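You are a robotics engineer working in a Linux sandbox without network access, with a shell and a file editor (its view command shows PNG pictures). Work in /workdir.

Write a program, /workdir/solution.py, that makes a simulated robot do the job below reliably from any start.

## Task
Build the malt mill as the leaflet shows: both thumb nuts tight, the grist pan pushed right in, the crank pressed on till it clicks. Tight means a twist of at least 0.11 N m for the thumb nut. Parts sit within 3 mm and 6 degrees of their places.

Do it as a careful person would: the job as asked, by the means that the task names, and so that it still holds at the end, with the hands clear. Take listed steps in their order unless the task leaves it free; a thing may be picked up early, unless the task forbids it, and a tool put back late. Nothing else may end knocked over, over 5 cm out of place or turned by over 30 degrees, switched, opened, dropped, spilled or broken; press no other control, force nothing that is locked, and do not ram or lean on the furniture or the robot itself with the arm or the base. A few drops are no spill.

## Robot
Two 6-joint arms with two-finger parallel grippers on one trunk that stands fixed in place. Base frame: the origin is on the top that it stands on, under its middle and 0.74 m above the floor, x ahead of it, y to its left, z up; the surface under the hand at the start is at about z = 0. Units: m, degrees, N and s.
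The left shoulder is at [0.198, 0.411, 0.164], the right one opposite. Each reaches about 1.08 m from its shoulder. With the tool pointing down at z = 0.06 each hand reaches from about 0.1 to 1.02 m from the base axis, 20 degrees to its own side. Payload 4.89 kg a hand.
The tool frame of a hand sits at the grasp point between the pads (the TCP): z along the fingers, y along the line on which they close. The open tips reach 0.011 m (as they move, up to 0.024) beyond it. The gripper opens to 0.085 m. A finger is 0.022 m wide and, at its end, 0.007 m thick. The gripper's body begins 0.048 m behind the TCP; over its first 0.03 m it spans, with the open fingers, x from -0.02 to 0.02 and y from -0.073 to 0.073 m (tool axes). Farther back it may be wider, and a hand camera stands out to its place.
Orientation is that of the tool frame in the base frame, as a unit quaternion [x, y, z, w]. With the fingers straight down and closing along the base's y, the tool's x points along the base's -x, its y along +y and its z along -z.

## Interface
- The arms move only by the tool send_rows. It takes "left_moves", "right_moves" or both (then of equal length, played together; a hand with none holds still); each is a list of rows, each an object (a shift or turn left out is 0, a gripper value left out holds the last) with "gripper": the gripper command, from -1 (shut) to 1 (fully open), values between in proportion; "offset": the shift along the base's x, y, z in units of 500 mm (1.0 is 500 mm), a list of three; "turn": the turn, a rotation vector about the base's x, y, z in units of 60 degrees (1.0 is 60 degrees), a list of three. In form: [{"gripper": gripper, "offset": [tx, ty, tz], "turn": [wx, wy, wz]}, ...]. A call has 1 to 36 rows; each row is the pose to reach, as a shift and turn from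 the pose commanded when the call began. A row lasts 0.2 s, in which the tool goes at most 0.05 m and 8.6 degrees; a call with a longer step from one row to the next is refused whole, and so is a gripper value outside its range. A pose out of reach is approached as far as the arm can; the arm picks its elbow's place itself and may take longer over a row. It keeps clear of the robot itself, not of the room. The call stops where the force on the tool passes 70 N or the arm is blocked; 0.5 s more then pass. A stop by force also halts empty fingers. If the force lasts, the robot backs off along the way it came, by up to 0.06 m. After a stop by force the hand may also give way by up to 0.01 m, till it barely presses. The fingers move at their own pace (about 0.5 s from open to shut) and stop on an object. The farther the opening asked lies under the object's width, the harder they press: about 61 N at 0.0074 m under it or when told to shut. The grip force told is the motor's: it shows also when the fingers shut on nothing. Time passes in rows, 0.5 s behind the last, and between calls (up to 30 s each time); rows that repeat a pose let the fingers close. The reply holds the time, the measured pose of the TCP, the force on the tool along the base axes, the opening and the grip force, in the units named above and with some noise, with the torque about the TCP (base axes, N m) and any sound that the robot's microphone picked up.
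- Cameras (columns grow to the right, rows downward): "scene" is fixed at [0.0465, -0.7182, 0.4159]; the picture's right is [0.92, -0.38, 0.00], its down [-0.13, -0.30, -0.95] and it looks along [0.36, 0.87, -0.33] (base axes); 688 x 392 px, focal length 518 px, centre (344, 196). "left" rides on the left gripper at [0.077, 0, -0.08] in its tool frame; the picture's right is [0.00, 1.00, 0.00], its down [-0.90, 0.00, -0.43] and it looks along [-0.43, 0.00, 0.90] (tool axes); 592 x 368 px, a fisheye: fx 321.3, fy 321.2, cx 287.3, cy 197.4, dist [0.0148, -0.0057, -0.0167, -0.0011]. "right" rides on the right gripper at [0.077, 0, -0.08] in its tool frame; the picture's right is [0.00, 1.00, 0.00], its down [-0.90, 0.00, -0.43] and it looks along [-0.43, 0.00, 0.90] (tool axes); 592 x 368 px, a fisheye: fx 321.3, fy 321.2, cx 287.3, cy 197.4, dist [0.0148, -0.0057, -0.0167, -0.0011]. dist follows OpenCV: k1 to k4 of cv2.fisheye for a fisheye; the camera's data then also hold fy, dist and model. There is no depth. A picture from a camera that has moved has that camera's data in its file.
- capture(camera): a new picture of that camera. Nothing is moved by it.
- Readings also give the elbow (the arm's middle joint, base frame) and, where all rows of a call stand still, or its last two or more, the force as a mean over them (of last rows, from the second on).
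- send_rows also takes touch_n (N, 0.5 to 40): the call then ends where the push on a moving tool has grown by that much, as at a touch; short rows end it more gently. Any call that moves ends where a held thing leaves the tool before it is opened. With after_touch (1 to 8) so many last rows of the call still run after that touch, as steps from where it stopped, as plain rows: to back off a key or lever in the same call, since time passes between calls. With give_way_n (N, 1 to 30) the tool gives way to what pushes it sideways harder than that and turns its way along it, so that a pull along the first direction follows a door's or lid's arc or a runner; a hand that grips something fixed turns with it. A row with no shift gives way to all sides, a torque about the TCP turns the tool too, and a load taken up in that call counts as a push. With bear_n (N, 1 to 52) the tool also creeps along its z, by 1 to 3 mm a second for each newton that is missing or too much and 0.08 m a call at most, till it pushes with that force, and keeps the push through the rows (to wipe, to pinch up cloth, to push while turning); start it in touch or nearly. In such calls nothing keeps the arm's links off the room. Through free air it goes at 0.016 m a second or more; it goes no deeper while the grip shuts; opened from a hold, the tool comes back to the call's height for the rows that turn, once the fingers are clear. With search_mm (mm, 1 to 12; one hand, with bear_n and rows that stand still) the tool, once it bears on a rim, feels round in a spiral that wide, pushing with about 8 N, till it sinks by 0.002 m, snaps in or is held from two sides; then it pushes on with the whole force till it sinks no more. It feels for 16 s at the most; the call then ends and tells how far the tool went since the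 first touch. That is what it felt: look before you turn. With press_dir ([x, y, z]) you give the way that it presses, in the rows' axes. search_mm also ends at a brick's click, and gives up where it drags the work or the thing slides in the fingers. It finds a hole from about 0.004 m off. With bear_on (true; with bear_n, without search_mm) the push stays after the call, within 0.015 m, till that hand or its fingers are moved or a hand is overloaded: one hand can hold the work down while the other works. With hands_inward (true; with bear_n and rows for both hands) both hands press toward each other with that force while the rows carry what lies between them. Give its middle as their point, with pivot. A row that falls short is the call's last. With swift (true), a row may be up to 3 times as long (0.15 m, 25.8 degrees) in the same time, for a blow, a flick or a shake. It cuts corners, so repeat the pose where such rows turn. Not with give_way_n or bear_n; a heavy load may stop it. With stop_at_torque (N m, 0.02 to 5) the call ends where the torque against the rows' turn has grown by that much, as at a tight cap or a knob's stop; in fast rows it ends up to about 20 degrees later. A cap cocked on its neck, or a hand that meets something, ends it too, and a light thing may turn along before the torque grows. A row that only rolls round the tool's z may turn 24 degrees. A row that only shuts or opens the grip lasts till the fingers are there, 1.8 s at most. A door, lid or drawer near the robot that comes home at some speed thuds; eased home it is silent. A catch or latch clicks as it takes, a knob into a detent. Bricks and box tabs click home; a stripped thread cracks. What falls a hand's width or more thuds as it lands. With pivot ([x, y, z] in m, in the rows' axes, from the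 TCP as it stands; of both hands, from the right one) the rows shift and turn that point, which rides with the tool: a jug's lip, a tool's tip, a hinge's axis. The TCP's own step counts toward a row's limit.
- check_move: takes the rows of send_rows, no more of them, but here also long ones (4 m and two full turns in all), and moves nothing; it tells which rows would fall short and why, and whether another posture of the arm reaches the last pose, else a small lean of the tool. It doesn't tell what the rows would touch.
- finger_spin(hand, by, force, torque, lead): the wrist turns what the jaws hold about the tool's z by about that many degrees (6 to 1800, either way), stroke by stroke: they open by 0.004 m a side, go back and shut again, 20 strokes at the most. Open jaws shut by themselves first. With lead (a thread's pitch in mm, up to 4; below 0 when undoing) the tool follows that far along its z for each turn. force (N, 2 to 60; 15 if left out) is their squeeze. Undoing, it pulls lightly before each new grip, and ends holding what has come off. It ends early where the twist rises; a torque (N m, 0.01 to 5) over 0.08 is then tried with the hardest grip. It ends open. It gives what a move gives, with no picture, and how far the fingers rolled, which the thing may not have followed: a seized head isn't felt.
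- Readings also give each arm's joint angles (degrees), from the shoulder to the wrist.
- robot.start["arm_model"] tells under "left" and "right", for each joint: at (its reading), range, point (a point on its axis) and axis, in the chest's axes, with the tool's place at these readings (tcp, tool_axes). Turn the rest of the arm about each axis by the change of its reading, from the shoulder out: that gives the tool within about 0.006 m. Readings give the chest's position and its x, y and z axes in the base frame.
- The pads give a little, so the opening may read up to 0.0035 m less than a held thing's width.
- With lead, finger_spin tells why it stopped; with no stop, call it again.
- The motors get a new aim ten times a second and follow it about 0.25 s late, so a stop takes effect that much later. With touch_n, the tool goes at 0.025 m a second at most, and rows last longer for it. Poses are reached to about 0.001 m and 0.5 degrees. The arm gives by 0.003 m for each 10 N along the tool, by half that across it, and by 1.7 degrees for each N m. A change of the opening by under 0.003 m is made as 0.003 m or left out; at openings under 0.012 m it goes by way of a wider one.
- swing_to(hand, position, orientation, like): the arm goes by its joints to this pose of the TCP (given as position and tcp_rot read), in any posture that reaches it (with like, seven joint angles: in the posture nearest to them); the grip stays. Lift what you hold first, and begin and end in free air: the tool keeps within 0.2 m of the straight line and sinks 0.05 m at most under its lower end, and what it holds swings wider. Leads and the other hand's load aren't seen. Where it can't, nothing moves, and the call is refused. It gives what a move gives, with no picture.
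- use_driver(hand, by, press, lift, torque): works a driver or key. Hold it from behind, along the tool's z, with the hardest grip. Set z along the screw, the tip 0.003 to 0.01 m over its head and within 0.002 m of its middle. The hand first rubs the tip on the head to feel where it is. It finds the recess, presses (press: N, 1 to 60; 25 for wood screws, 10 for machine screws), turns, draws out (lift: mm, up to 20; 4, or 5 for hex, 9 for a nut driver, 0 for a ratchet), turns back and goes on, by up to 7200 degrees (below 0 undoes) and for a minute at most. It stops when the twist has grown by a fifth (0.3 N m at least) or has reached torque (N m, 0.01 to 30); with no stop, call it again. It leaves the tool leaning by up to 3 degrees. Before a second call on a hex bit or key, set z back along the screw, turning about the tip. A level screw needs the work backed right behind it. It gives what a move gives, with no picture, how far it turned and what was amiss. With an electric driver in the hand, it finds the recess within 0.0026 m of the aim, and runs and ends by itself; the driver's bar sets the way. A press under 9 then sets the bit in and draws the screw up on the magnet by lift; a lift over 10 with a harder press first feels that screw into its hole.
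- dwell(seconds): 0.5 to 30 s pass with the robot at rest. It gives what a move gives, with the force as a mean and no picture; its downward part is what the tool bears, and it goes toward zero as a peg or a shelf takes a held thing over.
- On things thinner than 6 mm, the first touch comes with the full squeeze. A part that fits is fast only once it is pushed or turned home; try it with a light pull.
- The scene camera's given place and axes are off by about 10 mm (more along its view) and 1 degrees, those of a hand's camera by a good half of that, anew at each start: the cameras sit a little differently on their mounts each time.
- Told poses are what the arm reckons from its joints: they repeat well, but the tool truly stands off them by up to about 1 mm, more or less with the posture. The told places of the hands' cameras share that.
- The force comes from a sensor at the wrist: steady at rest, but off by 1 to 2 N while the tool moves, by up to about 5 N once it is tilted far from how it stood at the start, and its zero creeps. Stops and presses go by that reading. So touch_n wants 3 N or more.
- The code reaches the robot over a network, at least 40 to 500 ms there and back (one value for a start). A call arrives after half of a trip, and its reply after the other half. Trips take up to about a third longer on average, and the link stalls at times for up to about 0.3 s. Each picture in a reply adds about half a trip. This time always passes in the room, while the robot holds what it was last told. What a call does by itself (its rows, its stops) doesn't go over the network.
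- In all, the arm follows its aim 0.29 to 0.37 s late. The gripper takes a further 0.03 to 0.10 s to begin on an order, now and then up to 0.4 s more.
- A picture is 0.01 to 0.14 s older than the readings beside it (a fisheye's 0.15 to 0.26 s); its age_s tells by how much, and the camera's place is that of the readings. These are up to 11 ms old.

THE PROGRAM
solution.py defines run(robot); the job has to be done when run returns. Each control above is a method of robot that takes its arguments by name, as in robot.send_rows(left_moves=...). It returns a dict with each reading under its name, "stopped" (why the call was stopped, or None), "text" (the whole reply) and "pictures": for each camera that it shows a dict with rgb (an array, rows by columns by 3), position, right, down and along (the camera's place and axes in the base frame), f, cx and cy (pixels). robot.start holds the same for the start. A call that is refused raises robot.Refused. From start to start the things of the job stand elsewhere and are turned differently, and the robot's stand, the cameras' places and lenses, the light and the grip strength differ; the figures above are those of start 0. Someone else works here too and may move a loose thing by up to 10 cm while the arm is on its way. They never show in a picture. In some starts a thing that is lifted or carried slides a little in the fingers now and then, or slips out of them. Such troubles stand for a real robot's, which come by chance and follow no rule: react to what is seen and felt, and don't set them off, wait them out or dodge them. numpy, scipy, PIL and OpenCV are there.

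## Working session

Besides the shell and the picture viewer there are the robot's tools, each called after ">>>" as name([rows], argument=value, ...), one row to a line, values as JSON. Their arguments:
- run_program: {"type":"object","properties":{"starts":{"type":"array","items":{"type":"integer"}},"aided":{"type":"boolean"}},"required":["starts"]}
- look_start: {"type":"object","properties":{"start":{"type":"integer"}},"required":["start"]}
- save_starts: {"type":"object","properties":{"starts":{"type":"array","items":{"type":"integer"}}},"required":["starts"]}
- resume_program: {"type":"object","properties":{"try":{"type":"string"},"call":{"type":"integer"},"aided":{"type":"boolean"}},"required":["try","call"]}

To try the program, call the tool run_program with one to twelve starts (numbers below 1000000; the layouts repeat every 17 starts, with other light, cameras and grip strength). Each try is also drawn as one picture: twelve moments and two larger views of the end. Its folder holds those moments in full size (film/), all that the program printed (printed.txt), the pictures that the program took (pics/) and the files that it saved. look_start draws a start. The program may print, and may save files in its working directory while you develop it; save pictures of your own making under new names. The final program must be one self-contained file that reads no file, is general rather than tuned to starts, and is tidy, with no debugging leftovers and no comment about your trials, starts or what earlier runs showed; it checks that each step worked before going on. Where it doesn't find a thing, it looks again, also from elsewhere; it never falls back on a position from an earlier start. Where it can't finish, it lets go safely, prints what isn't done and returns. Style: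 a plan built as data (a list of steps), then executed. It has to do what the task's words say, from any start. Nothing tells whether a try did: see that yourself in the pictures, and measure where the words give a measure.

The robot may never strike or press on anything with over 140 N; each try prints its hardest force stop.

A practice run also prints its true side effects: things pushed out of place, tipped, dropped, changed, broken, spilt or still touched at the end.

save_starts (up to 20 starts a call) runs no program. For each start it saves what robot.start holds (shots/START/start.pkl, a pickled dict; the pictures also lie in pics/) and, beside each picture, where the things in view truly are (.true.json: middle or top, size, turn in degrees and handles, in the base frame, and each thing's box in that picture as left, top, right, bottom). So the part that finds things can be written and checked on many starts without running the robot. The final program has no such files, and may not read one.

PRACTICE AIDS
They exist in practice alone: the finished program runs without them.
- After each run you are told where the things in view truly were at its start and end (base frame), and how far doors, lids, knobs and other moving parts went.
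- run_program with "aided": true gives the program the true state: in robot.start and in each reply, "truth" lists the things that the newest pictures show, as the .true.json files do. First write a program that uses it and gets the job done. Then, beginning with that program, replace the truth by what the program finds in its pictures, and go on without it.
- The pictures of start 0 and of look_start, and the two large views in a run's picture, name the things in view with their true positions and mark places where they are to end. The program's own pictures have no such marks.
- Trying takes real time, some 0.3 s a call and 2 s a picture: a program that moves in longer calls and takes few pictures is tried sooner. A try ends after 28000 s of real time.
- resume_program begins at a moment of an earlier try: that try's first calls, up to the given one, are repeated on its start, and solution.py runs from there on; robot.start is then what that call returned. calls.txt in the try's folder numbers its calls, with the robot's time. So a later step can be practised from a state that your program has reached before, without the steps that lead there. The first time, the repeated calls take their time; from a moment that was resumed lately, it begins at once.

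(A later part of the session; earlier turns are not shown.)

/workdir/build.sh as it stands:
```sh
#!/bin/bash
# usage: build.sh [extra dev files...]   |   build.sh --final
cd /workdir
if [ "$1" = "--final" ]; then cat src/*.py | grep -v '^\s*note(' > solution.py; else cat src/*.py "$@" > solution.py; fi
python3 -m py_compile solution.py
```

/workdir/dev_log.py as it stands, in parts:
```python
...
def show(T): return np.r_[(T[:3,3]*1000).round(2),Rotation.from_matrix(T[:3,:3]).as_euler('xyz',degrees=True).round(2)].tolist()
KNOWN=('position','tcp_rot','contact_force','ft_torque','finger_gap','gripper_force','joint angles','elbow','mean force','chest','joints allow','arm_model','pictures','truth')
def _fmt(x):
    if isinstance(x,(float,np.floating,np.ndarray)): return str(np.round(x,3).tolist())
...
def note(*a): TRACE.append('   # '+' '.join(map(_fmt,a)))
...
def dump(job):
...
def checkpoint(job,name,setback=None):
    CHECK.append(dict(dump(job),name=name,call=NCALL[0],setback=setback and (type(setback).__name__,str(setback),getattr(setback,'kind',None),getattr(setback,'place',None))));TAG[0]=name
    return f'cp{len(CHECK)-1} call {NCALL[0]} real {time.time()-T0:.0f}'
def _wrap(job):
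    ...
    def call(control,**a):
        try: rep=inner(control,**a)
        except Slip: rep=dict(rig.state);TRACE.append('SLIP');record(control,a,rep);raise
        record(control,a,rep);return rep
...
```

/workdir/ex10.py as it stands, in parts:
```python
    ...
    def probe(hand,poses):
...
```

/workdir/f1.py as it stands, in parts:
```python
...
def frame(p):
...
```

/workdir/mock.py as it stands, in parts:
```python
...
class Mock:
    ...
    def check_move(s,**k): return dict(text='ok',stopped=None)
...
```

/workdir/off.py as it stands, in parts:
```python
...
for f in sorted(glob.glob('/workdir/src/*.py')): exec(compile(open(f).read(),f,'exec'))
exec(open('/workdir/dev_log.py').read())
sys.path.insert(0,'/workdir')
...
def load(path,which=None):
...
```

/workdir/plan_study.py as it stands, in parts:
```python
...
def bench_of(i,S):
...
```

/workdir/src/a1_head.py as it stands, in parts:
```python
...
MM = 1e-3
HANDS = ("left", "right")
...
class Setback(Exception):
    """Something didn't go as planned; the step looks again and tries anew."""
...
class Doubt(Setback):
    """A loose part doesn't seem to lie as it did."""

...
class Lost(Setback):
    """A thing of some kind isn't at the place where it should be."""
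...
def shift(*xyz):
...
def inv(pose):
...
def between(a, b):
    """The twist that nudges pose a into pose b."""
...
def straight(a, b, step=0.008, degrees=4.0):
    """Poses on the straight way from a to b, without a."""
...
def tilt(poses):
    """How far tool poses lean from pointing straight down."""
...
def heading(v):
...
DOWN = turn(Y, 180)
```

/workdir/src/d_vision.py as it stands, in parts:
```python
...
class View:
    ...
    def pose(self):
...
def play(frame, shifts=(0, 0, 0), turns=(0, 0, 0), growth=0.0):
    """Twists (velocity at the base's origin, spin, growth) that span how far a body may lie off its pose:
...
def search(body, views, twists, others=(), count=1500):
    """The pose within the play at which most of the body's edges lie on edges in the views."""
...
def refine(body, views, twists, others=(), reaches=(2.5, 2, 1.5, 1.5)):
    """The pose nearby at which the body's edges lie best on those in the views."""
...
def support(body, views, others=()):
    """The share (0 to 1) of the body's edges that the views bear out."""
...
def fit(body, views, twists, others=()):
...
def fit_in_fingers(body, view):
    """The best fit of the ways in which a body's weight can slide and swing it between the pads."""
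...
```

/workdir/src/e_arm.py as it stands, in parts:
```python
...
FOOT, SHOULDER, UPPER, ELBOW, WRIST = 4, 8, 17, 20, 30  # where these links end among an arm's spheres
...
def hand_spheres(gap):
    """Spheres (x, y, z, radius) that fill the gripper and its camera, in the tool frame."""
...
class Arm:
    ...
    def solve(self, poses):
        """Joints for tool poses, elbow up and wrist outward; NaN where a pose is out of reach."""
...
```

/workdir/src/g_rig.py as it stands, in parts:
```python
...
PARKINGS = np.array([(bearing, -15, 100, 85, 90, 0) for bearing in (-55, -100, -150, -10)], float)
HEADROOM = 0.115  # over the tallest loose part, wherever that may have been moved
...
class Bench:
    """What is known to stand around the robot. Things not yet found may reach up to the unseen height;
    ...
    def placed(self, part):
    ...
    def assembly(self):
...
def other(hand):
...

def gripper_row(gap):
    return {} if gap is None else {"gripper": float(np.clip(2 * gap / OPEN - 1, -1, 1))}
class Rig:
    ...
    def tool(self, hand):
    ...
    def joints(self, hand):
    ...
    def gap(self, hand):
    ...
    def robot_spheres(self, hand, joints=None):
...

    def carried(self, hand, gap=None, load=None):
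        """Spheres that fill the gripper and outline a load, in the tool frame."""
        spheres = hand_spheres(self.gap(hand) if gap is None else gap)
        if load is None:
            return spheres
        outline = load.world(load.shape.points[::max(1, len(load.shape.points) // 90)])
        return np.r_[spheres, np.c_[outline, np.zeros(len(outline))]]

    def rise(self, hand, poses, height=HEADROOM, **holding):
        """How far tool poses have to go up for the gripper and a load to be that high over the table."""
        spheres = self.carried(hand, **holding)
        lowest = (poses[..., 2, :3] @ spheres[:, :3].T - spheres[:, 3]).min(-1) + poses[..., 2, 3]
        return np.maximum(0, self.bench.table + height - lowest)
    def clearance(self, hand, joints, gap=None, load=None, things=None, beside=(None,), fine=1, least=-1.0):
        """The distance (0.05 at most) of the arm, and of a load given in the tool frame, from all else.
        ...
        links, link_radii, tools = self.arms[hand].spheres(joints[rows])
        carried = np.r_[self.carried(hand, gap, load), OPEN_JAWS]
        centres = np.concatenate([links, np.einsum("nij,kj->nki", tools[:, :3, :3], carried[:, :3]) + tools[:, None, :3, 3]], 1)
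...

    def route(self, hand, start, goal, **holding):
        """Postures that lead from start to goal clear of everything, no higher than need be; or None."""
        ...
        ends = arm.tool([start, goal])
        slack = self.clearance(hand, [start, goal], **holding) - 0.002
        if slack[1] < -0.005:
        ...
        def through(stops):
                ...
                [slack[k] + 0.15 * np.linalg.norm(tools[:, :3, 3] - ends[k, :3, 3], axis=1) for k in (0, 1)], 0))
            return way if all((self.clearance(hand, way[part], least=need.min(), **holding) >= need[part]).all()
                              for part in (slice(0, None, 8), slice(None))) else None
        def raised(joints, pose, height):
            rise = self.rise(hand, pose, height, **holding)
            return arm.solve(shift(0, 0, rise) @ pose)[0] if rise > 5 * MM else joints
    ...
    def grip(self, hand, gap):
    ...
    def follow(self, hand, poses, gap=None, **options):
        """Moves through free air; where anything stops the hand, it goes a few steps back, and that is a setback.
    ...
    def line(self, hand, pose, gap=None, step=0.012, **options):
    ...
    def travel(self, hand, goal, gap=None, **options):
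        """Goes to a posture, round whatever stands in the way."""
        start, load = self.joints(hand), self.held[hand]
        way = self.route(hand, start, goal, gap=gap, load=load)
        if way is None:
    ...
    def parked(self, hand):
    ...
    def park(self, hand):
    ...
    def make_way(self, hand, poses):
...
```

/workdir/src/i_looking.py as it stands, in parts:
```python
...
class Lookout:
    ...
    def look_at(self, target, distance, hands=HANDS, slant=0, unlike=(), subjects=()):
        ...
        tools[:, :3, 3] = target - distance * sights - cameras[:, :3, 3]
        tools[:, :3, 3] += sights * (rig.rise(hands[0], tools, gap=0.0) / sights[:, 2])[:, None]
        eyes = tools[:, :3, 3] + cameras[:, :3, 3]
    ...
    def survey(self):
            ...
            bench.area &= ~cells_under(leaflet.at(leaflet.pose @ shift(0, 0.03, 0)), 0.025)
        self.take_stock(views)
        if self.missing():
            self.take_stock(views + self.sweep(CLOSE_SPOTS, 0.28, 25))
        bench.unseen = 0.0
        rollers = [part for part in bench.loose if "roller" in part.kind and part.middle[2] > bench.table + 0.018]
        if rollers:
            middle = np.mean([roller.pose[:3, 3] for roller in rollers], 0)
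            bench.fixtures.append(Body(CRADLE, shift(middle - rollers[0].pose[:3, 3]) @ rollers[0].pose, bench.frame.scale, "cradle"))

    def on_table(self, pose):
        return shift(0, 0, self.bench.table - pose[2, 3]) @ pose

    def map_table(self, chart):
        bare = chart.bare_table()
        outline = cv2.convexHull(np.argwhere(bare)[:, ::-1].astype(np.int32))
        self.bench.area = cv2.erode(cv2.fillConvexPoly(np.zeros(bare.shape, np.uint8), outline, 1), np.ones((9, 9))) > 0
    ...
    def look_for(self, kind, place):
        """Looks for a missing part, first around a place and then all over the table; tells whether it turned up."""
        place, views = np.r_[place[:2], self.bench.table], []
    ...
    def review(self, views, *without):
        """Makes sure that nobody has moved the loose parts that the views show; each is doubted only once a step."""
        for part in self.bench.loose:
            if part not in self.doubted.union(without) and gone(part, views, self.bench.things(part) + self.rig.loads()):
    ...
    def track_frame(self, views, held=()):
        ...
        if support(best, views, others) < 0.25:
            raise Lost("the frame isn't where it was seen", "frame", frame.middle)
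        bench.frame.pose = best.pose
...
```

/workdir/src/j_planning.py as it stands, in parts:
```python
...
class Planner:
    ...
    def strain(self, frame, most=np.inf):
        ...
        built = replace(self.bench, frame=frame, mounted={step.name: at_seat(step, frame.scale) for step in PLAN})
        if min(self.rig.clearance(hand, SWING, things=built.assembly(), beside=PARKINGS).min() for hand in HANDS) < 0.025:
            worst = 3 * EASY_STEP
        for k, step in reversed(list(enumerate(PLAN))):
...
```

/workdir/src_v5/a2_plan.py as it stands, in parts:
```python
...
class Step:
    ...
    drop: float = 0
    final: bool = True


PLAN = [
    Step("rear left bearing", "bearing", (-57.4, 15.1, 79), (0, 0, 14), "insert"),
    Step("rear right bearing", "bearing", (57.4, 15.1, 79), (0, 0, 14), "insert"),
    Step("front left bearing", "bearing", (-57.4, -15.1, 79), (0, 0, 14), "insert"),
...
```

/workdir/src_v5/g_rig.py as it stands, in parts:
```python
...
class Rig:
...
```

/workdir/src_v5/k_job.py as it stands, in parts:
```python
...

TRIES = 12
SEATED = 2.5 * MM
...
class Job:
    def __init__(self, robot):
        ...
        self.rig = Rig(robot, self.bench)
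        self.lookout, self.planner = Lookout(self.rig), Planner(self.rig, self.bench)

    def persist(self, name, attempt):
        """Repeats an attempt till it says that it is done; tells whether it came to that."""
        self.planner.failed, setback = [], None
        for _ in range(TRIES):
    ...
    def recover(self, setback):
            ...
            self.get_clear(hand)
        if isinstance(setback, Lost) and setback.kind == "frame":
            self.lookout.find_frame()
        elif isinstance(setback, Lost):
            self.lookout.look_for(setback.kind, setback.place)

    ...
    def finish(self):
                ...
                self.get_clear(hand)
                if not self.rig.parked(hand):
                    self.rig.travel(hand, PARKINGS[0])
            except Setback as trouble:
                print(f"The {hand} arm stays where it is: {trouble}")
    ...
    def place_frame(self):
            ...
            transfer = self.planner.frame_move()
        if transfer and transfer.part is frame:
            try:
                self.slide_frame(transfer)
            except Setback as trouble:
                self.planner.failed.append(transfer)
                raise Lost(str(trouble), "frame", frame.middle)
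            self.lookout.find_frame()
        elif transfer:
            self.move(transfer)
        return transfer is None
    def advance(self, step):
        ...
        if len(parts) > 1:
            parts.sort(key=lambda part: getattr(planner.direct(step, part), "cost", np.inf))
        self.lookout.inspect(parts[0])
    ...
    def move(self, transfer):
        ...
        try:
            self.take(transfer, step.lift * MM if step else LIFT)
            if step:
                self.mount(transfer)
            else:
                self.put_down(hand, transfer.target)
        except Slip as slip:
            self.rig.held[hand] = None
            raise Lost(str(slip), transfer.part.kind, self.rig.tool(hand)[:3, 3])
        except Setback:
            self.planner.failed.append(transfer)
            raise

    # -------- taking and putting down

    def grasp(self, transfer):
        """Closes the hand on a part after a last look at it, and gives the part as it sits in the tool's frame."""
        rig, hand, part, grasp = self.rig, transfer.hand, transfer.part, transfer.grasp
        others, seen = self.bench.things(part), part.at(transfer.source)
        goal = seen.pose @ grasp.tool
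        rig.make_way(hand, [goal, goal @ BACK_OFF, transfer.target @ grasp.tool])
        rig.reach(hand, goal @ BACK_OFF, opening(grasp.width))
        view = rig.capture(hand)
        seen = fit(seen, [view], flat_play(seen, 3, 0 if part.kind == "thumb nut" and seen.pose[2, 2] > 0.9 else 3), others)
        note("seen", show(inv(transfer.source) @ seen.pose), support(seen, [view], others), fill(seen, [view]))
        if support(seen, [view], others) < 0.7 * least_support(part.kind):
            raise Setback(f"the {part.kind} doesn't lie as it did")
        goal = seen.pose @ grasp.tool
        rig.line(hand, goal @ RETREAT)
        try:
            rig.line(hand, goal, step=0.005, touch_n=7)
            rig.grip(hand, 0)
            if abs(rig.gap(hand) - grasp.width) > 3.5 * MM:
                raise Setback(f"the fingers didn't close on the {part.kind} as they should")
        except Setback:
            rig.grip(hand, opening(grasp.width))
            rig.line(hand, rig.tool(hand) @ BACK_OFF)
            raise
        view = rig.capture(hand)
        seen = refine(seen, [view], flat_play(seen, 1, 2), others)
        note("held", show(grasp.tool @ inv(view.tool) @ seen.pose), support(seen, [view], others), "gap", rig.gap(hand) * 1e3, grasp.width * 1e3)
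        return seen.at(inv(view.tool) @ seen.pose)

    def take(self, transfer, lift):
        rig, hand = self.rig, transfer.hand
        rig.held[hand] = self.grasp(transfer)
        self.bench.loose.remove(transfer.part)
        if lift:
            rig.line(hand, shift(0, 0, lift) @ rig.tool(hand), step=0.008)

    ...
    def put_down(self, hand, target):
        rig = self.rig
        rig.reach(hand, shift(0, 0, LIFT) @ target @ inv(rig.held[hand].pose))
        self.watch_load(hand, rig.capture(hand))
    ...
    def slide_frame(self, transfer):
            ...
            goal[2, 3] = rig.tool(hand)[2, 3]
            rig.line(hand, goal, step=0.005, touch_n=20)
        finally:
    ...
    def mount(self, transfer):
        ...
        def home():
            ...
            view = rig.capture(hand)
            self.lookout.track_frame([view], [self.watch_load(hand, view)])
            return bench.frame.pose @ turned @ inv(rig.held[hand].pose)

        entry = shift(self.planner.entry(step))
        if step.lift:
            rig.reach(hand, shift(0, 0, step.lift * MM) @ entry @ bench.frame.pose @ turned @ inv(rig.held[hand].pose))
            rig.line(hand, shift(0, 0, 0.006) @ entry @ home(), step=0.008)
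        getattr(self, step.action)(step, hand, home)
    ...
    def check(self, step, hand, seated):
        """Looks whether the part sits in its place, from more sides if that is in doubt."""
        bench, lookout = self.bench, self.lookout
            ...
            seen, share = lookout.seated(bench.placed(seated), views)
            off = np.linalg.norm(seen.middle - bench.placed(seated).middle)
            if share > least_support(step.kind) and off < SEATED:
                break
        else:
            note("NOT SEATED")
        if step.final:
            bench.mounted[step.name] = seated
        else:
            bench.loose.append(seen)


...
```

```bash
cd /workdir && cat > e_.py <<'E'
from sub import sub
sub('g_rig.py','''    def carried(self, hand, gap=None, load=None):
        """Spheres that fill the gripper and outline a load, in the tool frame."""
        spheres = hand_spheres(self.gap(hand) if gap is None else gap)
        if load is None:
            return spheres
        outline = load.world(load.shape.points[::max(1, len(load.shape.points) // 90)])
        return np.r_[spheres, np.c_[outline, np.zeros(len(outline))]]

    def rise(self, hand, poses, height=HEADROOM, **holding):
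        """How far tool poses have to go up for the gripper and a load to be that high over the table."""
        spheres = self.carried(hand, **holding)
''','''    def rise(self, poses, gap=0.0, load=None, height=HEADROOM):
        """How far tool poses have to go up for the gripper and a load to be that high over the table."""
        spheres = loaded_hand(gap, load)
''')
sub('g_rig.py','''def gripper_row(gap):''','''def loaded_hand(gap, load):
    """Spheres that fill the gripper and outline its load, if any, in the tool frame."""
    outline = load.world(load.shape.points[::max(1, len(load.shape.points) // 90)]) if load else np.zeros((0, 3))
    return np.r_[hand_spheres(gap), np.c_[outline, np.zeros(len(outline))]]


def gripper_row(gap):''')
sub('g_rig.py','self.carried(hand, gap, load)','loaded_hand(self.gap(hand) if gap is None else gap, load)')
sub('g_rig.py','def route(self, hand, start, goal, **holding):','def route(self, hand, start, goal, gap, load):')
sub('g_rig.py','self.clearance(hand, [start, goal], **holding)','self.clearance(hand, [start, goal], gap, load)')
sub('g_rig.py','way[part], least=need.min(), **holding)','way[part], gap, load, least=need.min())')
sub('g_rig.py','self.rise(hand, pose, height, **holding)','self.rise(pose, gap, load, height)')
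sub('g_rig.py','way = self.route(hand, start, goal, gap=gap, load=load)','way = self.route(hand, start, goal, self.gap(hand) if gap is None else gap, load)')
sub('i_looking.py','rig.rise(hands[0], tools, gap=0.0)','rig.rise(tools)')
sub('i_looking.py','''        """Makes sure that nobody has moved the loose parts that the views show; each is doubted only once a step."""
        for part in self.bench.loose:''','''        """Makes sure that nobody has moved the parts that the views show; each is doubted only once a step."""
        for part in [self.bench.frame, *self.bench.loose]:''')
sub('i_looking.py','''            self.take_stock(views)
            if kind not in self.missing():
                return True
        return False
''','''            self.take_stock(views)
            if kind in self.missing():
                self.search_seat(kind)
            if kind not in self.missing():
                return

    def search_seat(self, kind):
        """Looks whether a part of that kind lies loose in or on the next seat for one."""
        bench = self.bench
        step = next(step for step in PLAN if step.kind == kind and step.name not in bench.mounted)
        part = bench.placed(at_seat(step, bench.frame.scale))
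        seen, share = self.seated(part, self.look_round(part.middle, (0.2, 0.2), 35, subjects=bench.assembly()))
        if share > 1.4 * least_support(kind):
            bench.loose.append(seen)
''')
sub('i_looking.py','''"""Looks for a missing part, first around a place and then all over the table; tells whether it turned up."""''','''"""Looks for a missing part, first around a place and then all over the table."""''')
sub('a1_head.py','"""A loose part doesn\'t seem to lie as it did."""','"""A part doesn\'t seem to lie as it did."""')
sub('k_job.py','TRIES = 12','TRIES = 16')
sub('k_job.py','''Planner(self.rig, self.bench)

''','''Planner(self.rig, self.bench)
        self.likeness = None  # the held part in the tool frame, as it best fitted the first view of it there

''')
sub('k_job.py','self.planner.failed, setback = [], None','self.planner.failed, self.lookout.doubted, setback = [], set(), None')
sub('k_job.py','''        if isinstance(setback, Lost) and setback.kind == "frame":
            self.lookout.find_frame()
        elif isinstance(setback, Lost):
''','''        if isinstance(setback, Doubt) and setback.part is self.bench.frame:
            self.lookout.find_frame()
        elif isinstance(setback, Doubt):
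            self.lookout.inspect(setback.part)
        elif isinstance(setback, Lost):
''')
sub('i_looking.py','''raise Lost("the frame isn't where it was seen", "frame", frame.middle)''','raise Doubt(bench.frame)')
sub('k_job.py','''                if not self.rig.parked(hand):
                    self.rig.travel(hand, PARKINGS[0])
''','''                self.rig.park(hand)
''')
sub('k_job.py','''        if transfer and transfer.part is frame:
            try:
                self.slide_frame(transfer)
            except Setback as trouble:
                self.planner.failed.append(transfer)
                raise Lost(str(trouble), "frame", frame.middle)
            self.lookout.find_frame()
        elif transfer:
''','''        if transfer:
''')
sub('k_job.py','''getattr(planner.direct(step, part), "cost", np.inf))''','''-1 if self.lookout.on_frame(part) else getattr(planner.direct(step, part), "cost", np.inf))''')
sub('k_job.py','''        try:
            self.take(transfer, step.lift * MM if step else LIFT)
            if step:
                self.mount(transfer)
            else:
                self.put_down(hand, transfer.target)
''','''        try:
            if transfer.part is self.bench.frame:
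                self.slide_frame(transfer)
            elif step:
                self.take(transfer, step.lift * MM)
                self.mount(transfer)
            else:
                self.take(transfer, LIFT)
                self.put_down(hand, transfer.target)
''')
sub('k_job.py','''        except Setback:
            self.planner.failed.append(transfer)
            raise

    # -------- taking and putting down
''','''        except Setback:
            self.planner.failed.append((hand, (transfer.target if self.rig.held[hand] else transfer.source) @ transfer.grasp.tool))
            raise

    # -------- taking and putting down

    def come_down(self, hand, pose, gap=None):
        """Brings the hand to a low pose, after a look from above whether all around is as it was."""
        rig = self.rig
        rig.make_way(hand, [pose])
        rise = rig.rise(pose, load=rig.held[hand])
        if rise < 0.01:
            return rig.reach(hand, pose, gap)
        with suppress(NoWay):
            rig.reach(hand, shift(0, 0, rise) @ pose, gap)
            self.lookout.review([rig.capture(hand)])
        return rig.reach(hand, pose, gap, touch_n=9)
''')
sub('k_job.py','''        rig.reach(hand, goal @ BACK_OFF, opening(grasp.width))
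        view = rig.capture(hand)
''','''        self.come_down(hand, goal @ BACK_OFF, opening(grasp.width))
        view = rig.capture(hand)
        self.lookout.review([view])
''')
sub('k_job.py','''        rig.line(hand, goal @ RETREAT)
        try:
            rig.line(hand, goal, step=0.005, touch_n=7)
            rig.grip(hand, 0)
            if abs(rig.gap(hand) - grasp.width) > 3.5 * MM:
                raise Setback(f"the fingers didn't close on the {part.kind} as they should")
        except Setback:
            rig.grip(hand, opening(grasp.width))
            rig.line(hand, rig.tool(hand) @ BACK_OFF)
            raise
''','''        rig.follow(hand, [*straight(rig.tool(hand), goal @ RETREAT), *straight(goal @ RETREAT, goal, 0.005)], touch_n=7)
        rig.grip(hand, 0)
        if abs(rig.gap(hand) - grasp.width) > min(3.5 * MM, 0.7 * grasp.width):
            rig.grip(hand, opening(grasp.width))
            rig.line(hand, rig.tool(hand) @ BACK_OFF)
            raise Setback(f"the fingers didn't close on the {part.kind} as they should")
''')
sub('k_job.py','''        return seen.at(inv(view.tool) @ seen.pose)
''','''        self.likeness = seen.at(inv(view.tool) @ fit_in_fingers(seen, view).pose)
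        return seen.at(inv(view.tool) @ seen.pose)
''')
sub('k_job.py','rig.line(hand, shift(0, 0, lift) @ rig.tool(hand), step=0.008)','rig.line(hand, shift(0, 0, lift) @ rig.tool(hand), step=0.008, touch_n=25)')
sub('k_job.py','''        rig.reach(hand, shift(0, 0, LIFT) @ target @ inv(rig.held[hand].pose))''','''        self.come_down(hand, shift(0, 0, LIFT) @ target @ inv(rig.held[hand].pose))''')
sub('k_job.py','touch_n=20)','touch_n=40)')
sub('k_job.py','''            rig.line(hand, rig.tool(hand) @ BACK_OFF)

    def watch_load(self, hand, view):
        """Follows a part that has slid in the fingers; gives it as it stands in the view."""
        held = self.rig.held[hand].at(view.tool @ self.rig.held[hand].pose)
        still = refine(held, [view], play(view.tool, (0.2, 0.2, 0.2), (0.3, 0.3, 0.3)))
        slid = fit(held, [view], play(view.tool, (4, 0.2, 7), (0.3, 10, 0.3)))
        note("load", show(inv(view.tool) @ slid.pose @ inv(held.pose) @ view.tool), support(held, [view]), support(still, [view]), support(slid, [view]))
        if support(slid, [view]) > 1.4 * support(still, [view]):
            held = slid
            self.rig.held[hand] = held.at(inv(view.tool) @ held.pose)
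        return held
''','''            rig.line(hand, rig.tool(hand) @ BACK_OFF)
            self.lookout.find_frame()

    def watch_load(self, hand, view):
        """Follows a part that has slid in the fingers."""
        held, before = self.rig.held[hand], self.likeness.at(view.tool @ self.likeness.pose)
        still, slid = refine(before, [view], play(view.tool, (0.2, 0.2, 0.2), (0.3, 0.3, 0.3))), fit_in_fingers(before, view)
        change = inv(view.tool) @ slid.pose @ inv(self.likeness.pose)
        note("load", show(change), support(still, [view]), support(slid, [view]), "SLID" * int(support(slid, [view]) > 1.55 * support(still, [view])))
        if support(slid, [view]) > 1.55 * support(still, [view]):
            held.pose, self.likeness.pose = change @ held.pose, change @ self.likeness.pose
''')
sub('k_job.py','''            self.lookout.track_frame([view], [self.watch_load(hand, view)])
''','''            self.watch_load(hand, view)
            self.lookout.track_frame([view], rig.loads())
''')
sub('k_job.py','''            rig.reach(hand, shift(0, 0, step.lift * MM) @ entry @ bench.frame.pose @ turned @ inv(rig.held[hand].pose))
            rig.line(hand, shift(0, 0, 0.006) @ entry @ home(), step=0.008)''','''            self.come_down(hand, shift(0, 0, step.lift * MM) @ entry @ bench.frame.pose @ turned @ inv(rig.held[hand].pose))
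            rig.line(hand, shift(0, 0, 0.006) @ entry @ home(), step=0.008, touch_n=9)''')
sub('k_job.py','''        """Looks whether the part sits in its place, from more sides if that is in doubt."""''','''        """Looks whether the part sits in its place, from more sides if that is in doubt. One that doesn't is left
        to be taken again, unless it was felt to come fast."""''')
sub('k_job.py','''            off = np.linalg.norm(seen.middle - bench.placed(seated).middle)
            if share > least_support(step.kind) and off < SEATED:
                break
        else:
            note("NOT SEATED")
        if step.final:
            bench.mounted[step.name] = seated
        else:
            bench.loose.append(seen)
''','''            astray = np.linalg.norm(seen.middle - bench.placed(seated).middle) > SEATED
            if share > least_support(step.kind) and not astray:
                break
        note("checked", "ASTRAY" * int(astray), "WEAK" * int(share < least_support(step.kind)))
        if share < 0.6 * least_support(step.kind) and not step.fast:
            raise Lost(f"the {step.kind} isn't in its place", step.kind, seen.middle)
        if step.fast or step.final and not astray:
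            bench.mounted[step.name] = seated
        else:
            bench.loose.append(seen)
            if step.final:
                raise Setback(f"the {step.kind} sits off its place")
''')
sub('a2_plan.py','''    final: bool = True
''','''    final: bool = True

    @property
    def fast(self):
        return self.action in ("screw", "press")
''')
sub('/workdir/dev_log.py',"getattr(setback,'place',None))","getattr(setback,'place',None)) and (type(setback).__name__,str(setback),getattr(setback,'kind',None),getattr(setback,'place',None))")
sub('/workdir/dev_log.py',"(type(setback).__name__,str(setback),getattr(setback,'kind',None),getattr(setback,'place',None)) and ","")
sub('/workdir/dev_log.py',"'pictures','truth')\ndef _fmt","'pictures','truth','stops so far','taken')\ndef _fmt")
sub('/workdir/dev_log.py',"except Slip: rep=dict(rig.state);","except Slip: rep={k:v for k,v in rig.state.items() if 'stopped in' not in k and 'out of reach' not in k};")
E
python3 e_.py && ./dev.sh '' && (python3 plan_study.py 0 1 2 3 4 5 6 7 > /tmp/p1.txt 2>&1 & OMP_NUM_THREADS=1 python3 plan_study.py 8 9 10 11 12 13 14 15 16 > /tmp/p2.txt 2>&1; wait); cat /tmp/p1.txt /tmp/p2.txt
```

```text
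0: strain 13.5 [21s] l1.4 r1.6 r2.1 l2.4 l1.2 l3.0 l0.9 l1.9 r0.8 r0.8 r4.0 r0.5 l1.4 r4.0 [38s]
1: strain 2.5 [12s] l0.7 r0.8 r0.9 l1.4 l1.1 l2.9 l0.8 r1.4 l0.8 (thumb nut aside l2.6) l0.8 r3.8 l0.5 r1.1 l3.9 [34s]
2: strain 2.6 [11s] r0.8 r0.8 l0.9 r1.6 l1.2 r3.0 r0.8 l1.6 r0.8 r0.8 (hopper aside l0.5) l4.0 l0.5 l1.3 l4.0 [30s]
3: strain inf MOVE [ 25. -50.] 15 c0.5 -> 2.5 [15s] r0.7 r0.8 r0.9 r1.0 l1.1 r2.9 r0.8 r1.2 l0.8 (thumb nut aside r3.5) r0.8 r3.8 r0.5 r1.0 r5.1 [39s]
4: strain 2.6 [13s] r0.7 r0.9 r1.1 r2.1 l1.1 l2.9 l0.8 r0.8 l0.8 l1.0 r3.8 l0.5 r1.4 r5.0 [36s]
5: strain 2.6 [11s] r0.8 r0.9 r2.2 (bearing aside r8.6) r1.6 l1.2 l3.0 l0.8 r2.8 r0.8 r0.8 l4.3 l0.5 (pan aside l3.3) r1.3 r4.0 [34s]
6: strain inf MOVE [0. 0.] 15 c0.5 -> 2.7 [13s] l0.9 r1.4 l2.2 l4.4 l1.2 l3.0 r0.8 r1.3 l0.8 l0.8 l4.1 r0.5 r1.2 r6.7 [31s]
7: strain inf (bearing aside) (bearing aside) MOVE [75. 25.] 0 c0.5 -> 2.7 [83s] l0.8 r1.1 l1.2 l8.2 l1.2 r3.1 r0.8 r0.8 l1.1 (thumb nut aside l3.3) l1.0 (crank aside r7.3) l4.2 r0.5 l1.6 l4.7 [101s]
8: strain 2.5 [12s] r0.7 r0.8 l1.3 r1.9 r1.1 l2.9 r1.0 r3.5 l1.0 (thumb nut aside l2.6) l0.8 r3.8 l0.5 l1.0 l3.8 [27s]
9: strain inf MOVE [0. 0.] -15 c0.5 -> 2.6 [12s] l0.8 r0.8 l1.1 r4.0 l1.2 l3.0 r0.8 r0.8 l1.9 (thumb nut aside l5.4) r0.8 FAIL crank l0.5 r1.2 r4.2 [31s]
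10: strain inf MOVE [-0.  0.] 15 c0.5 -> 2.5 [13s] r0.8 r0.8 l1.7 r2.5 l1.1 l2.9 l0.8 l4.1 r0.8 r0.8 r3.8 r0.5 r4.6 r4.2 [30s]
11: strain 2.7 [9s] l0.8 l0.9 l1.0 l1.2 r1.2 r3.1 r0.9 l1.2 l0.9 l0.9 r3.8 l0.5 l1.8 r4.2 [25s]
12: strain 3.1 [11s] l0.8 r0.8 r0.8 l1.3 l1.2 r3.1 r0.9 r2.0 l0.9 r2.4 l4.2 r0.5 l1.7 l5.9 [30s]
13: strain 13.5 [24s] l0.8 l0.8 r1.1 r1.6 l1.1 l2.9 l0.8 l1.5 l0.8 none r2.7 r0.5 l3.4 l4.3 [38s]
14: strain 13.5 [22s] r0.8 r0.9 l1.0 r1.2 r1.2 l3.1 r2.2 (hopper aside l0.5) FAIL keeper bar l0.9 l0.9 l4.2 l0.5 (pan aside l5.9) r2.2 r6.2 [43s]
15: strain inf MOVE [0. 0.] 15 c0.5 -> 2.6 [14s] r0.7 l0.9 l0.9 r1.1 l1.2 l2.9 r0.9 r1.6 l0.8 l0.8 (crank aside l5.5) r4.1 l0.5 l1.6 r4.4 [37s]
16: strain 2.5 [11s] l0.7 l0.7 l0.7 r0.8 r1.1 r3.2 l0.8 l0.9 l0.9 l1.6 r4.0 l0.5 l1.0 l3.9 [30s]
```

```bash
cd /workdir && cat > e_.py <<'E'
from sub import sub
sub('j_planning.py','''        if min(self.rig.clearance(hand, SWING, things=built.assembly(), beside=PARKINGS).min() for hand in HANDS) < 0.025:
''','''        swept = np.vstack([self.rig.robot_spheres(hand, joints)[FOOT:UPPER] for hand in HANDS for joints in SWING])
        if min(body.clearance(swept[:, :3], swept[:, 3]).min() for body in built.assembly()) < 0.018:
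''')
E
python3 e_.py; cat > /tmp/a.py <<'E'
import sys;sys.path.insert(0,'/workdir')
exec(open('/workdir/plan_study.py').read().split("if __name__")[0])
for i,kind in((9,'crank'),(14,'keeper bar')):
    S=pickle.load(open(f'/workdir/shots/{i}/start.pkl','rb'))
    class R: start=S
    bench=bench_of(i,S);rig=Rig(R,bench);P=Planner(rig,bench)
    print(i,'frame',show(bench.frame.pose),P.strain(bench.frame))
    print([(b.kind[:4],(b.middle[:2]*1e3).round().tolist(),round(heading(b.pose[:3,0]))) for b in bench.loose])
    for p in bench.loose:
        if p.kind==kind:
            G=grasps_of(kind,p.scale);src=[p.pose@s for s in SYMMETRIES[kind]]
            for h in HANDS:
                T=np.array([s@g.tool for g in G for s in src]);W=[g.width for g in G for s in src]
                J=rig.arms[h].solve(T);J[tilt(T)>62]=np.nan
                c=np.array([rig.clearance(h,j,opening(w),things=[MAST],beside=PARKINGS,fine=4)[0] for j,w in zip(J,W)])
                c2=np.array([rig.clearance(h,j,opening(w),things=bench.fixtures,beside=PARKINGS,fine=4)[0] for j,w in zip(J,W)])
                print(kind,p.middle.round(3),h,np.sort(c)[::-1][:4].round(4),np.sort(c2)[::-1][:4].round(4))
E
python3 /tmp/a.py
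```

```text
9 frame [263.0, -158.0, -1.0, 0.0, 0.0, -86.0] inf
[('bear', [70.0, 49.0], -74), ('bear', [300.0, -14.0], -126), ('bear', [244.0, 68.0], -121), ('bear', [188.0, 18.0], -125), ('driv', [285.0, -397.0], -79), ('idle', [349.0, -370.0], 101), ('keep', [362.0, 284.0], 21), ('keep', [169.0, 196.0], -132), ('hopp', [410.0, -13.0], -175), ('pan', [366.0, 152.0], -139), ('thum', [163.0, -346.0], -22), ('thum', [151.0, -301.0], 172), ('cran', [165.0, -503.0], -115)]
crank [ 0.165 -0.503  0.009] left [-0.0048 -0.0048 -0.0066 -0.0066] [-0.0048 -0.0048 -0.0066 -0.0066]
crank [ 0.165 -0.503  0.009] right [-0.021  -0.0226 -0.0406 -0.042 ] [-0.021  -0.0226 -0.0406 -0.042 ]
14 frame [353.0, 153.0, 0.0, 0.0, 0.0, 97.0] 3.1942896897708755
[('bear', [255.0, 351.0], 98), ('bear', [208.0, 210.0], -11), ('bear', [32.0, 124.0], 52), ('bear', [211.0, 158.0], -12), ('driv', [287.0, -50.0], -117), ('idle', [350.0, -69.0], 63), ('keep', [7.0, 313.0], -81), ('keep', [98.0, 269.0], 137), ('hopp', [355.0, 374.0], 90), ('pan', [100.0, 571.0], 79), ('thum', [221.0, 91.0], 86), ('thum', [147.0, -45.0], -121), ('cran', [79.0, -105.0], -88)]
keeper bar [0.007 0.313 0.01 ] left [0.0084 0.0084 0.0044 0.0044] [0.0084 0.0084 0.0044 0.0044]
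keeper bar [0.007 0.313 0.01 ] right [-0.0011 -0.0011 -0.0034 -0.0034] [-0.0011 -0.0011 -0.0034 -0.0034]
keeper bar [0.098 0.269 0.01 ] left [0.0309 0.0309 0.0276 0.0276] [0.0309 0.0309 0.0276 0.0276]
keeper bar [0.098 0.269 0.01 ] right [0.0396 0.0396 0.035  0.035 ] [0.0396 0.0396 0.035  0.035 ]
```

```bash
cd /workdir && ls *.py | tr '\n' ' '; tail -42 runs/016_start0/solution.py | cut -c1-220
```

```text
cal1.py cal2.py dev_log.py dev_run.py e_.py ex1.py ex10.py ex2.py ex3.py ex4.py ex5.py ex6.py ex7.py ex8.py ex9.py exlib.py f1.py f2.py f3.py f4.py fitshape.py layouts.py lib0.py mock.py off.py plan_study.py review.py shapes_par.py slides.py slides2.py solution.py stock.py sub.py t1.py t2.py t3.py t4.py tools.py def truth_bodies(truth,s=None):
    out=[]
    if s is None: s=[t for t in truth if t['name']=='mill frame'][0]['size'][0]/.1553
    for t in truth:
        n=t['name'];c=np.array(t['centre']);y=t['yaw'];foot=t['foot_top_z'][0]
        k={'mill frame':'frame','bronze bearing':'bearing','malt hopper':'hopper','grist pan':'pan','mill crank':'crank'}.get(n,n)
        if k not in SHAPES: continue
        T=shift(c[0],c[1],foot)@turn(Z,y);sc=s
        if k=='pan':T=T@shift(0,.0108*s,0)
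        if 'roller' in k:T=shift(c)@turn(Z,y-90)@shift(-.013*s*(k[0]=='d'),0,0)
        if k=='crank':T=shift(c)@turn(Z,y-90)@shift(-.0366*s,-.033*s,0)@turn(X,90)
        if k=='leaflet':sc=t['size'][0]/.430;T=T@shift(0,-.0996*sc,0)
        out.append(Body(SHAPES[k],T,sc,k))
    return out


def run(robot):
    import re
    bench=Bench(unseen=.15);rig=Rig(robot,bench);out=[];rnd=np.random.default_rng(int(abs(robot.start['left_position'][0])*1e4))
    def probe(hand,poses):
        tw=[between(rig.tool(hand),p) for p in poses]
        rows=[{"offset":(t[:3]/.5).tolist(),"turn":(np.degrees(t[3:])/60).tolist()} for t in tw]
        try: r=robot.check_move(**{hand+'_moves':rows})['text']
        except robot.Refused as e: r='REFUSED '+str(e)
        out.append(dict(hand=hand,poses=poses,text=r,state={k:v for k,v in rig.state.items() if k not in('pictures','truth')}))
    for hand in HANDS:
        s=-rig.arms[hand].side
        rig.travel(other(hand),PARKINGS[2])
        for gap in (.036,.02):
            rig.reach(hand,shift(.3+gap,0,.3)@DOWN,gap)
            for k in range(36):
                c=np.array([(.06,.42*s),(.06,-.42*s),(0,0)][k%3])
                a=rnd.uniform(-60,60)+[-35*s,35*s,0][k%3];d=turn(Z,a)[:2,0]
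                for _ in range(50):
                    R=turn(unit(np.r_[rnd.normal(size=2),0]),rnd.choice([0,0,15,30]))@turn(Z,rnd.uniform(-150,150))@DOWN;z=rnd.choice([.02,.02,.04,.1])
                    P=[shift(*(c+r*d),z)@R for r in np.arange(.33,.03,-.005)]
                    Q=rig.arms[hand].solve(P);bench.unseen=-1;C=rig.clearance(hand,Q,things=[MAST]);bench.unseen=.15
                    n=np.argmax(C<-.02) if (C<-.02).any() else len(C)
                    if n>5 and C[n-1]<.0 and C[0]>.04: break
                else: continue
                probe(hand,[shift(0,0,.12)@P[0],P[0],P[n-1]])
    pickle.dump(dict(out=out,start=robot.start),open('probe.pkl','wb'))
```

```bash
cd /workdir && cat > /tmp/a.py <<'E'
import sys;sys.path.insert(0,'/workdir')
exec(open('/workdir/plan_study.py').read().split("if __name__")[0])
out=[];rnd=np.random.default_rng(0)
for i in range(17):
    S=pickle.load(open(f'/workdir/shots/{i}/start.pkl','rb'))
    class R: start=S
    bench=bench_of(i,S);rig=Rig(R,bench)
    for p in bench.loose:
        d=min(np.linalg.norm(p.middle[:2]-a.base[:2]) for a in rig.arms.values())
        if d>.17: continue
        G=grasps_of(p.kind,p.scale);src=[p.pose@s for s in SYMMETRIES[p.kind]];best=[]
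        for h in HANDS:
            T=np.array([s@g.tool for g in G for s in src]);W=np.array([g.width for g in G for s in src])
            k=tilt(T)<62;T,W=T[k],W[k];c=np.zeros(len(T))
            for w in np.unique(W):
                c[W==w]=np.min([rig.clearance(h,rig.arms[h].solve(t),opening(w),things=[MAST],beside=PARKINGS[:1],fine=4) for t in (T[W==w],T[W==w]@BACK_OFF,shift(0,0,.03)@T[W==w])],0)
            best.append(round(c.max()*1e3,1))
            band=np.flatnonzero((c>-.012)&(c<.012))
            if c.max()<.016:
              for k in [c.argmax(),*(rnd.choice(band,3) if len(band) else [])]:
                if c[k]>-.015: out.append((i,p.kind,h,T[k].round(5).tolist(),float(W[k]),float(c[k])))
        print(i,p.kind,round(d*1e3),best,end=' | ')
print(len(out))
open('/tmp/probe.py','w').write('CASES='+repr(out)+'''
def run(robot):
    import pickle
    bench=Bench(unseen=.15);rig=Rig(robot,bench);out=[]
    for hand in HANDS:
        rig.park(hand);rig.travel(other(hand),PARKINGS[0]);rig.reach(hand,shift(.33,0,.3)@DOWN,.032)
        for case in CASES:
            if case[2]!=hand: continue
            T=np.array(case[3]);T[:3,:3]=Rotation.from_matrix(T[:3,:3]).as_matrix()
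            q=rig.arms[hand].solve(shift(0,0,.06)@T@BACK_OFF)[0]
            way=None if np.isnan(q).any() else rig.route(hand,rig.joints(hand),q,.032,None)
            if way is None: out.append((case,'noway'));continue
            poses=[*rig.arms[hand].tool(way[np.linspace(0,len(way)-1,12).astype(int)[1:]]),T@BACK_OFF,T,shift(0,0,.03)@T]
            tw=[between(rig.tool(hand),p) for p in poses]
            rows=[{"offset":(t[:3]/.5).tolist(),"turn":(np.degrees(t[3:])/60).tolist()} for t in tw]
            try: r=robot.check_move(**{hand+'_moves':rows})['text']
            except robot.Refused as e: r='REFUSED '+str(e)
            out.append((case,r))
    pickle.dump(out,open('probe.pkl','wb'))
''')
E
python3 /tmp/a.py | sed 's/np.float64//g' && ./build.sh dev_log.py /tmp/probe.py
```

```text
0 bearing 167 [(48.6), (-42.5)] | 1 keeper bar 158 [(45.2), (9.8)] | 4 bearing 133 [(28.8), (-1.0)] | 5 bearing 104 [(8.3), (-54.6)] | 5 keeper bar 143 [(38.0), (-20.8)] | 7 thumb nut 159 [(-11.0), (30.8)] | 7 thumb nut 133 [(2.6), (25.4)] | 8 thumb nut 144 [(-28.2), (34.4)] | 9 thumb nut 127 [(-30.7), (21.6)] | 9 thumb nut 150 [(-12.4), (32.6)] | 9 crank 134 [(-91.1), (-21.4)] | 10 bearing 126 [(20.5), (-10.6)] | 10 keeper bar 157 [(45.1), (-32.0)] | 12 keeper bar 142 [(24.1), (-29.9)] | 14 keeper bar 119 [(-3.8), (-6.4)] | 14 keeper bar 156 [(30.9), (-0.2)] | 14 pan 156 [(24.7), (-94.7)] | 16 thumb nut 151 [(-23.1), (33.5)] | 37
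```

>>> run_program(starts=[0], aided=true)

```text
start 0: the program ran to its end; ended at 24 s after 5 calls; force stops 0; side effects: none; picture: runs/017_start0/film.png
truly, at the start (base frame, m): mill frame middle [0.294, 0.238, 0.064], turned -12.0 degrees; bronze bearing middle [0.131, 0.58, 0.016], turned -20.0 degrees; bronze bearing middle [0.224, 0.389, 0.016], turned -75.0 degrees; bronze bearing middle [0.17, 0.231, 0.016], turned -157.0 degrees; bronze bearing middle [0.272, 0.551, 0.016], turned -73.0 degrees; drive roller middle [0.416, -0.058, 0.02], turned 5.0 degrees; idle roller middle [0.483, -0.039, 0.02], turned -175.0 degrees; keeper bar middle [0.201, 0.601, 0.01], turned 77.0 degrees; keeper bar middle [0.365, 0.549, 0.01], turned -6.0 degrees; malt hopper middle [0.548, 0.293, 0.051], turned -86.0 degrees; grist pan middle [0.487, 0.56, 0.02], turned -107.0 degrees; thumb nut middle [0.326, 0.03, 0.008], turned 127.0 degrees; thumb nut middle [0.209, 0.02, 0.008], turned 148.0 degrees; mill crank middle [0.309, -0.173, 0.011], turned 21.0 degrees; roller cradle middle [0.449, -0.042, 0.005], turned -85.0 degrees; leaflet middle [0.652, -0.106, 0.125], turned -93.0 degrees
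truly, at the end (base frame, m): mill frame middle [0.294, 0.238, 0.064], turned -12.0 degrees; bronze bearing middle [0.131, 0.58, 0.016], turned -20.0 degrees; bronze bearing middle [0.224, 0.389, 0.016], turned -75.0 degrees; bronze bearing middle [0.17, 0.231, 0.016], turned -157.0 degrees; bronze bearing middle [0.272, 0.551, 0.016], turned -73.0 degrees; drive roller middle [0.416, -0.058, 0.02], turned 5.0 degrees; idle roller middle [0.483, -0.039, 0.02], turned -175.0 degrees; keeper bar middle [0.201, 0.601, 0.01], turned 77.0 degrees; keeper bar middle [0.365, 0.549, 0.01], turned -6.0 degrees; malt hopper middle [0.548, 0.293, 0.051], turned -86.0 degrees; grist pan middle [0.487, 0.56, 0.02], turned -107.0 degrees; thumb nut middle [0.326, 0.03, 0.008], turned 127.0 degrees; thumb nut middle [0.209, 0.02, 0.008], turned 148.0 degrees; mill crank middle [0.309, -0.173, 0.011], turned 21.0 degrees; roller cradle middle [0.449, -0.042, 0.005], turned -85.0 degrees; leaflet middle [0.652, -0.106, 0.125], turned -93.0 degrees
```

```bash
cd /workdir && cat > /tmp/b.py <<'E'
import sys,re;sys.path.insert(0,'/workdir')
from off import *
for c,r in pickle.load(open('runs/017_start0/probe.pkl','rb')):
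    m=re.search(r'row \d+: (.*?)\)',r)
    print(c[0],c[1],c[2],'tilt',tilt(np.array(c[3])).round(),round(c[5]*1e3,1),'OK' if 'every row' in r else m.group(0)[:90] if m else r[:60])
E
python3 /tmp/b.py
```

```text
5 bearing left tilt 45.0 8.3 noway
5 bearing left tilt 60.0 1.9 noway
5 bearing left tilt 60.0 -4.1 noway
5 bearing left tilt 45.0 -10.7 noway
7 thumb nut left tilt 60.0 -11.0 noway
7 thumb nut left tilt 60.0 -11.0 noway
7 thumb nut left tilt 60.0 -11.0 noway
7 thumb nut left tilt 60.0 -11.0 noway
7 thumb nut left tilt 15.0 2.6 noway
7 thumb nut left tilt 60.0 -8.4 noway
7 thumb nut left tilt 60.0 -8.6 noway
7 thumb nut left tilt 15.0 0.4 noway
9 thumb nut left tilt 45.0 -12.4 noway
14 keeper bar left tilt 60.0 -3.8 noway
14 keeper bar left tilt 45.0 -8.0 noway
14 keeper bar left tilt 60.0 -4.0 noway
14 keeper bar left tilt 45.0 -8.0 noway
1 keeper bar right tilt 30.0 9.8 noway
1 keeper bar right tilt 15.0 7.2 noway
1 keeper bar right tilt 30.0 7.1 noway
1 keeper bar right tilt 30.0 5.9 noway
4 bearing right tilt 60.0 -1.0 noway
4 bearing right tilt 60.0 -1.0 noway
4 bearing right tilt 45.0 -11.7 noway
4 bearing right tilt 60.0 -2.4 noway
10 bearing right tilt 30.0 -10.6 noway
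10 bearing right tilt 30.0 -10.6 noway
10 bearing right tilt 30.0 -10.6 noway
10 bearing right tilt 30.0 -10.6 noway
14 keeper bar right tilt 15.0 -6.4 noway
14 keeper bar right tilt 30.0 -8.0 noway
14 keeper bar right tilt 15.0 -6.4 noway
14 keeper bar right tilt 30.0 -8.0 noway
14 keeper bar right tilt 60.0 -0.2 noway
14 keeper bar right tilt 60.0 -0.2 noway
14 keeper bar right tilt 60.0 -0.2 noway
14 keeper bar right tilt 60.0 -1.6 noway
```

```bash
cd /workdir && python3 - <<'E'
s=open('/tmp/a.py').read()
s=s.replace("beside=PARKINGS[:1]","beside=PARKINGS")
s=s.replace("float(c[k])))","float(c[k]),int(np.argmax([rig.clearance(h,rig.arms[h].solve([T[k],T[k]@BACK_OFF]),opening(W[k]),things=[],beside=[q]).min()-1e-4*n for n,q in enumerate(PARKINGS)]))))")
s=s.replace("    for hand in HANDS:\n        rig.park(hand);rig.travel(other(hand),PARKINGS[0]);rig.reach(hand,shift(.33,0,.3)@DOWN,.032)",
"    for hand,pk in sorted({(c[2],c[6]) for c in CASES}):\n        bench.unseen=.15;rig.park(other(hand));rig.park(hand);rig.travel(other(hand),PARKINGS[pk]);rig.reach(hand,shift(.33,.1*rig.arms[hand].side,.3)@DOWN,.032);bench.unseen=0")
s=s.replace("if case[2]!=hand:","if (case[2],case[6])!=(hand,pk):").replace("shift(0,0,.06)@T@BACK_OFF","shift(0,0,.03)@T@BACK_OFF@BACK_OFF")
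s=s.replace("way=None if np.isnan(q).any() else rig.route(hand,rig.joints(hand),q,.032,None)","way=None if np.isnan(q).any() else rig.route(hand,rig.joints(hand),q,.032,None)\n            if way is None and not np.isnan(q).any(): way=np.linspace(rig.joints(hand),q,20)")
open('/tmp/a.py','w').write(s)
E
python3 /tmp/a.py | sed 's/np.float64//g' && ./build.sh dev_log.py /tmp/probe.py
```

```text
0 bearing 167 [(48.6), (34.0)] | 1 keeper bar 158 [(45.2), (35.8)] | 4 bearing 133 [(28.8), (29.0)] | 5 bearing 104 [(8.3), (7.3)] | 5 keeper bar 143 [(38.0), (40.7)] | 7 thumb nut 159 [(37.1), (30.8)] | 7 thumb nut 133 [(13.4), (25.4)] | 8 thumb nut 144 [(34.4), (34.4)] | 9 thumb nut 127 [(27.9), (21.6)] | 9 thumb nut 150 [(32.6), (32.6)] | 9 crank 134 [(-4.8), (-21.4)] | 10 bearing 126 [(20.5), (10.3)] | 10 keeper bar 157 [(45.1), (9.7)] | 12 keeper bar 142 [(24.1), (32.9)] | 14 keeper bar 119 [(-3.8), (-6.4)] | 14 keeper bar 156 [(30.9), (39.6)] | 14 pan 156 [(24.7), (-63.1)] | 16 thumb nut 151 [(33.5), (33.5)] | 32
```

>>> run_program(starts=[0], aided=true)

```text
start 0: the program ran to its end; ended at 114 s after 54 calls; force stops 0; side effects: none; picture: runs/018_start0/film.png
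truly, at the start (base frame, m): mill frame middle [0.294, 0.238, 0.064], turned -12.0 degrees; bronze bearing middle [0.131, 0.58, 0.016], turned -20.0 degrees; bronze bearing middle [0.224, 0.389, 0.016], turned -75.0 degrees; bronze bearing middle [0.17, 0.231, 0.016], turned -157.0 degrees; bronze bearing middle [0.272, 0.551, 0.016], turned -73.0 degrees; drive roller middle [0.416, -0.058, 0.02], turned 5.0 degrees; idle roller middle [0.483, -0.039, 0.02], turned -175.0 degrees; keeper bar middle [0.201, 0.601, 0.01], turned 77.0 degrees; keeper bar middle [0.365, 0.549, 0.01], turned -6.0 degrees; malt hopper middle [0.548, 0.293, 0.051], turned -86.0 degrees; grist pan middle [0.487, 0.56, 0.02], turned -107.0 degrees; thumb nut middle [0.326, 0.03, 0.008], turned 127.0 degrees; thumb nut middle [0.209, 0.02, 0.008], turned 148.0 degrees; mill crank middle [0.309, -0.173, 0.011], turned 21.0 degrees; roller cradle middle [0.449, -0.042, 0.005], turned -85.0 degrees; leaflet middle [0.652, -0.106, 0.125], turned -93.0 degrees
truly, at the end (base frame, m): mill frame middle [0.294, 0.238, 0.064], turned -12.0 degrees; bronze bearing middle [0.131, 0.58, 0.016], turned -20.0 degrees; bronze bearing middle [0.224, 0.389, 0.016], turned -75.0 degrees; bronze bearing middle [0.17, 0.231, 0.016], turned -157.0 degrees; bronze bearing middle [0.272, 0.551, 0.016], turned -73.0 degrees; drive roller middle [0.416, -0.058, 0.02], turned 5.0 degrees; idle roller middle [0.483, -0.039, 0.02], turned -175.0 degrees; keeper bar middle [0.201, 0.601, 0.01], turned 77.0 degrees; keeper bar middle [0.365, 0.549, 0.01], turned -6.0 degrees; malt hopper middle [0.548, 0.293, 0.051], turned -86.0 degrees; grist pan middle [0.487, 0.56, 0.02], turned -107.0 degrees; thumb nut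 middle [0.326, 0.03, 0.008], turned 127.0 degrees; thumb nut middle [0.209, 0.02, 0.008], turned 148.0 degrees; mill crank middle [0.309, -0.173, 0.011], turned 21.0 degrees; roller cradle middle [0.449, -0.042, 0.005], turned -85.0 degrees; leaflet middle [0.652, -0.106, 0.125], turned -93.0 degrees
```

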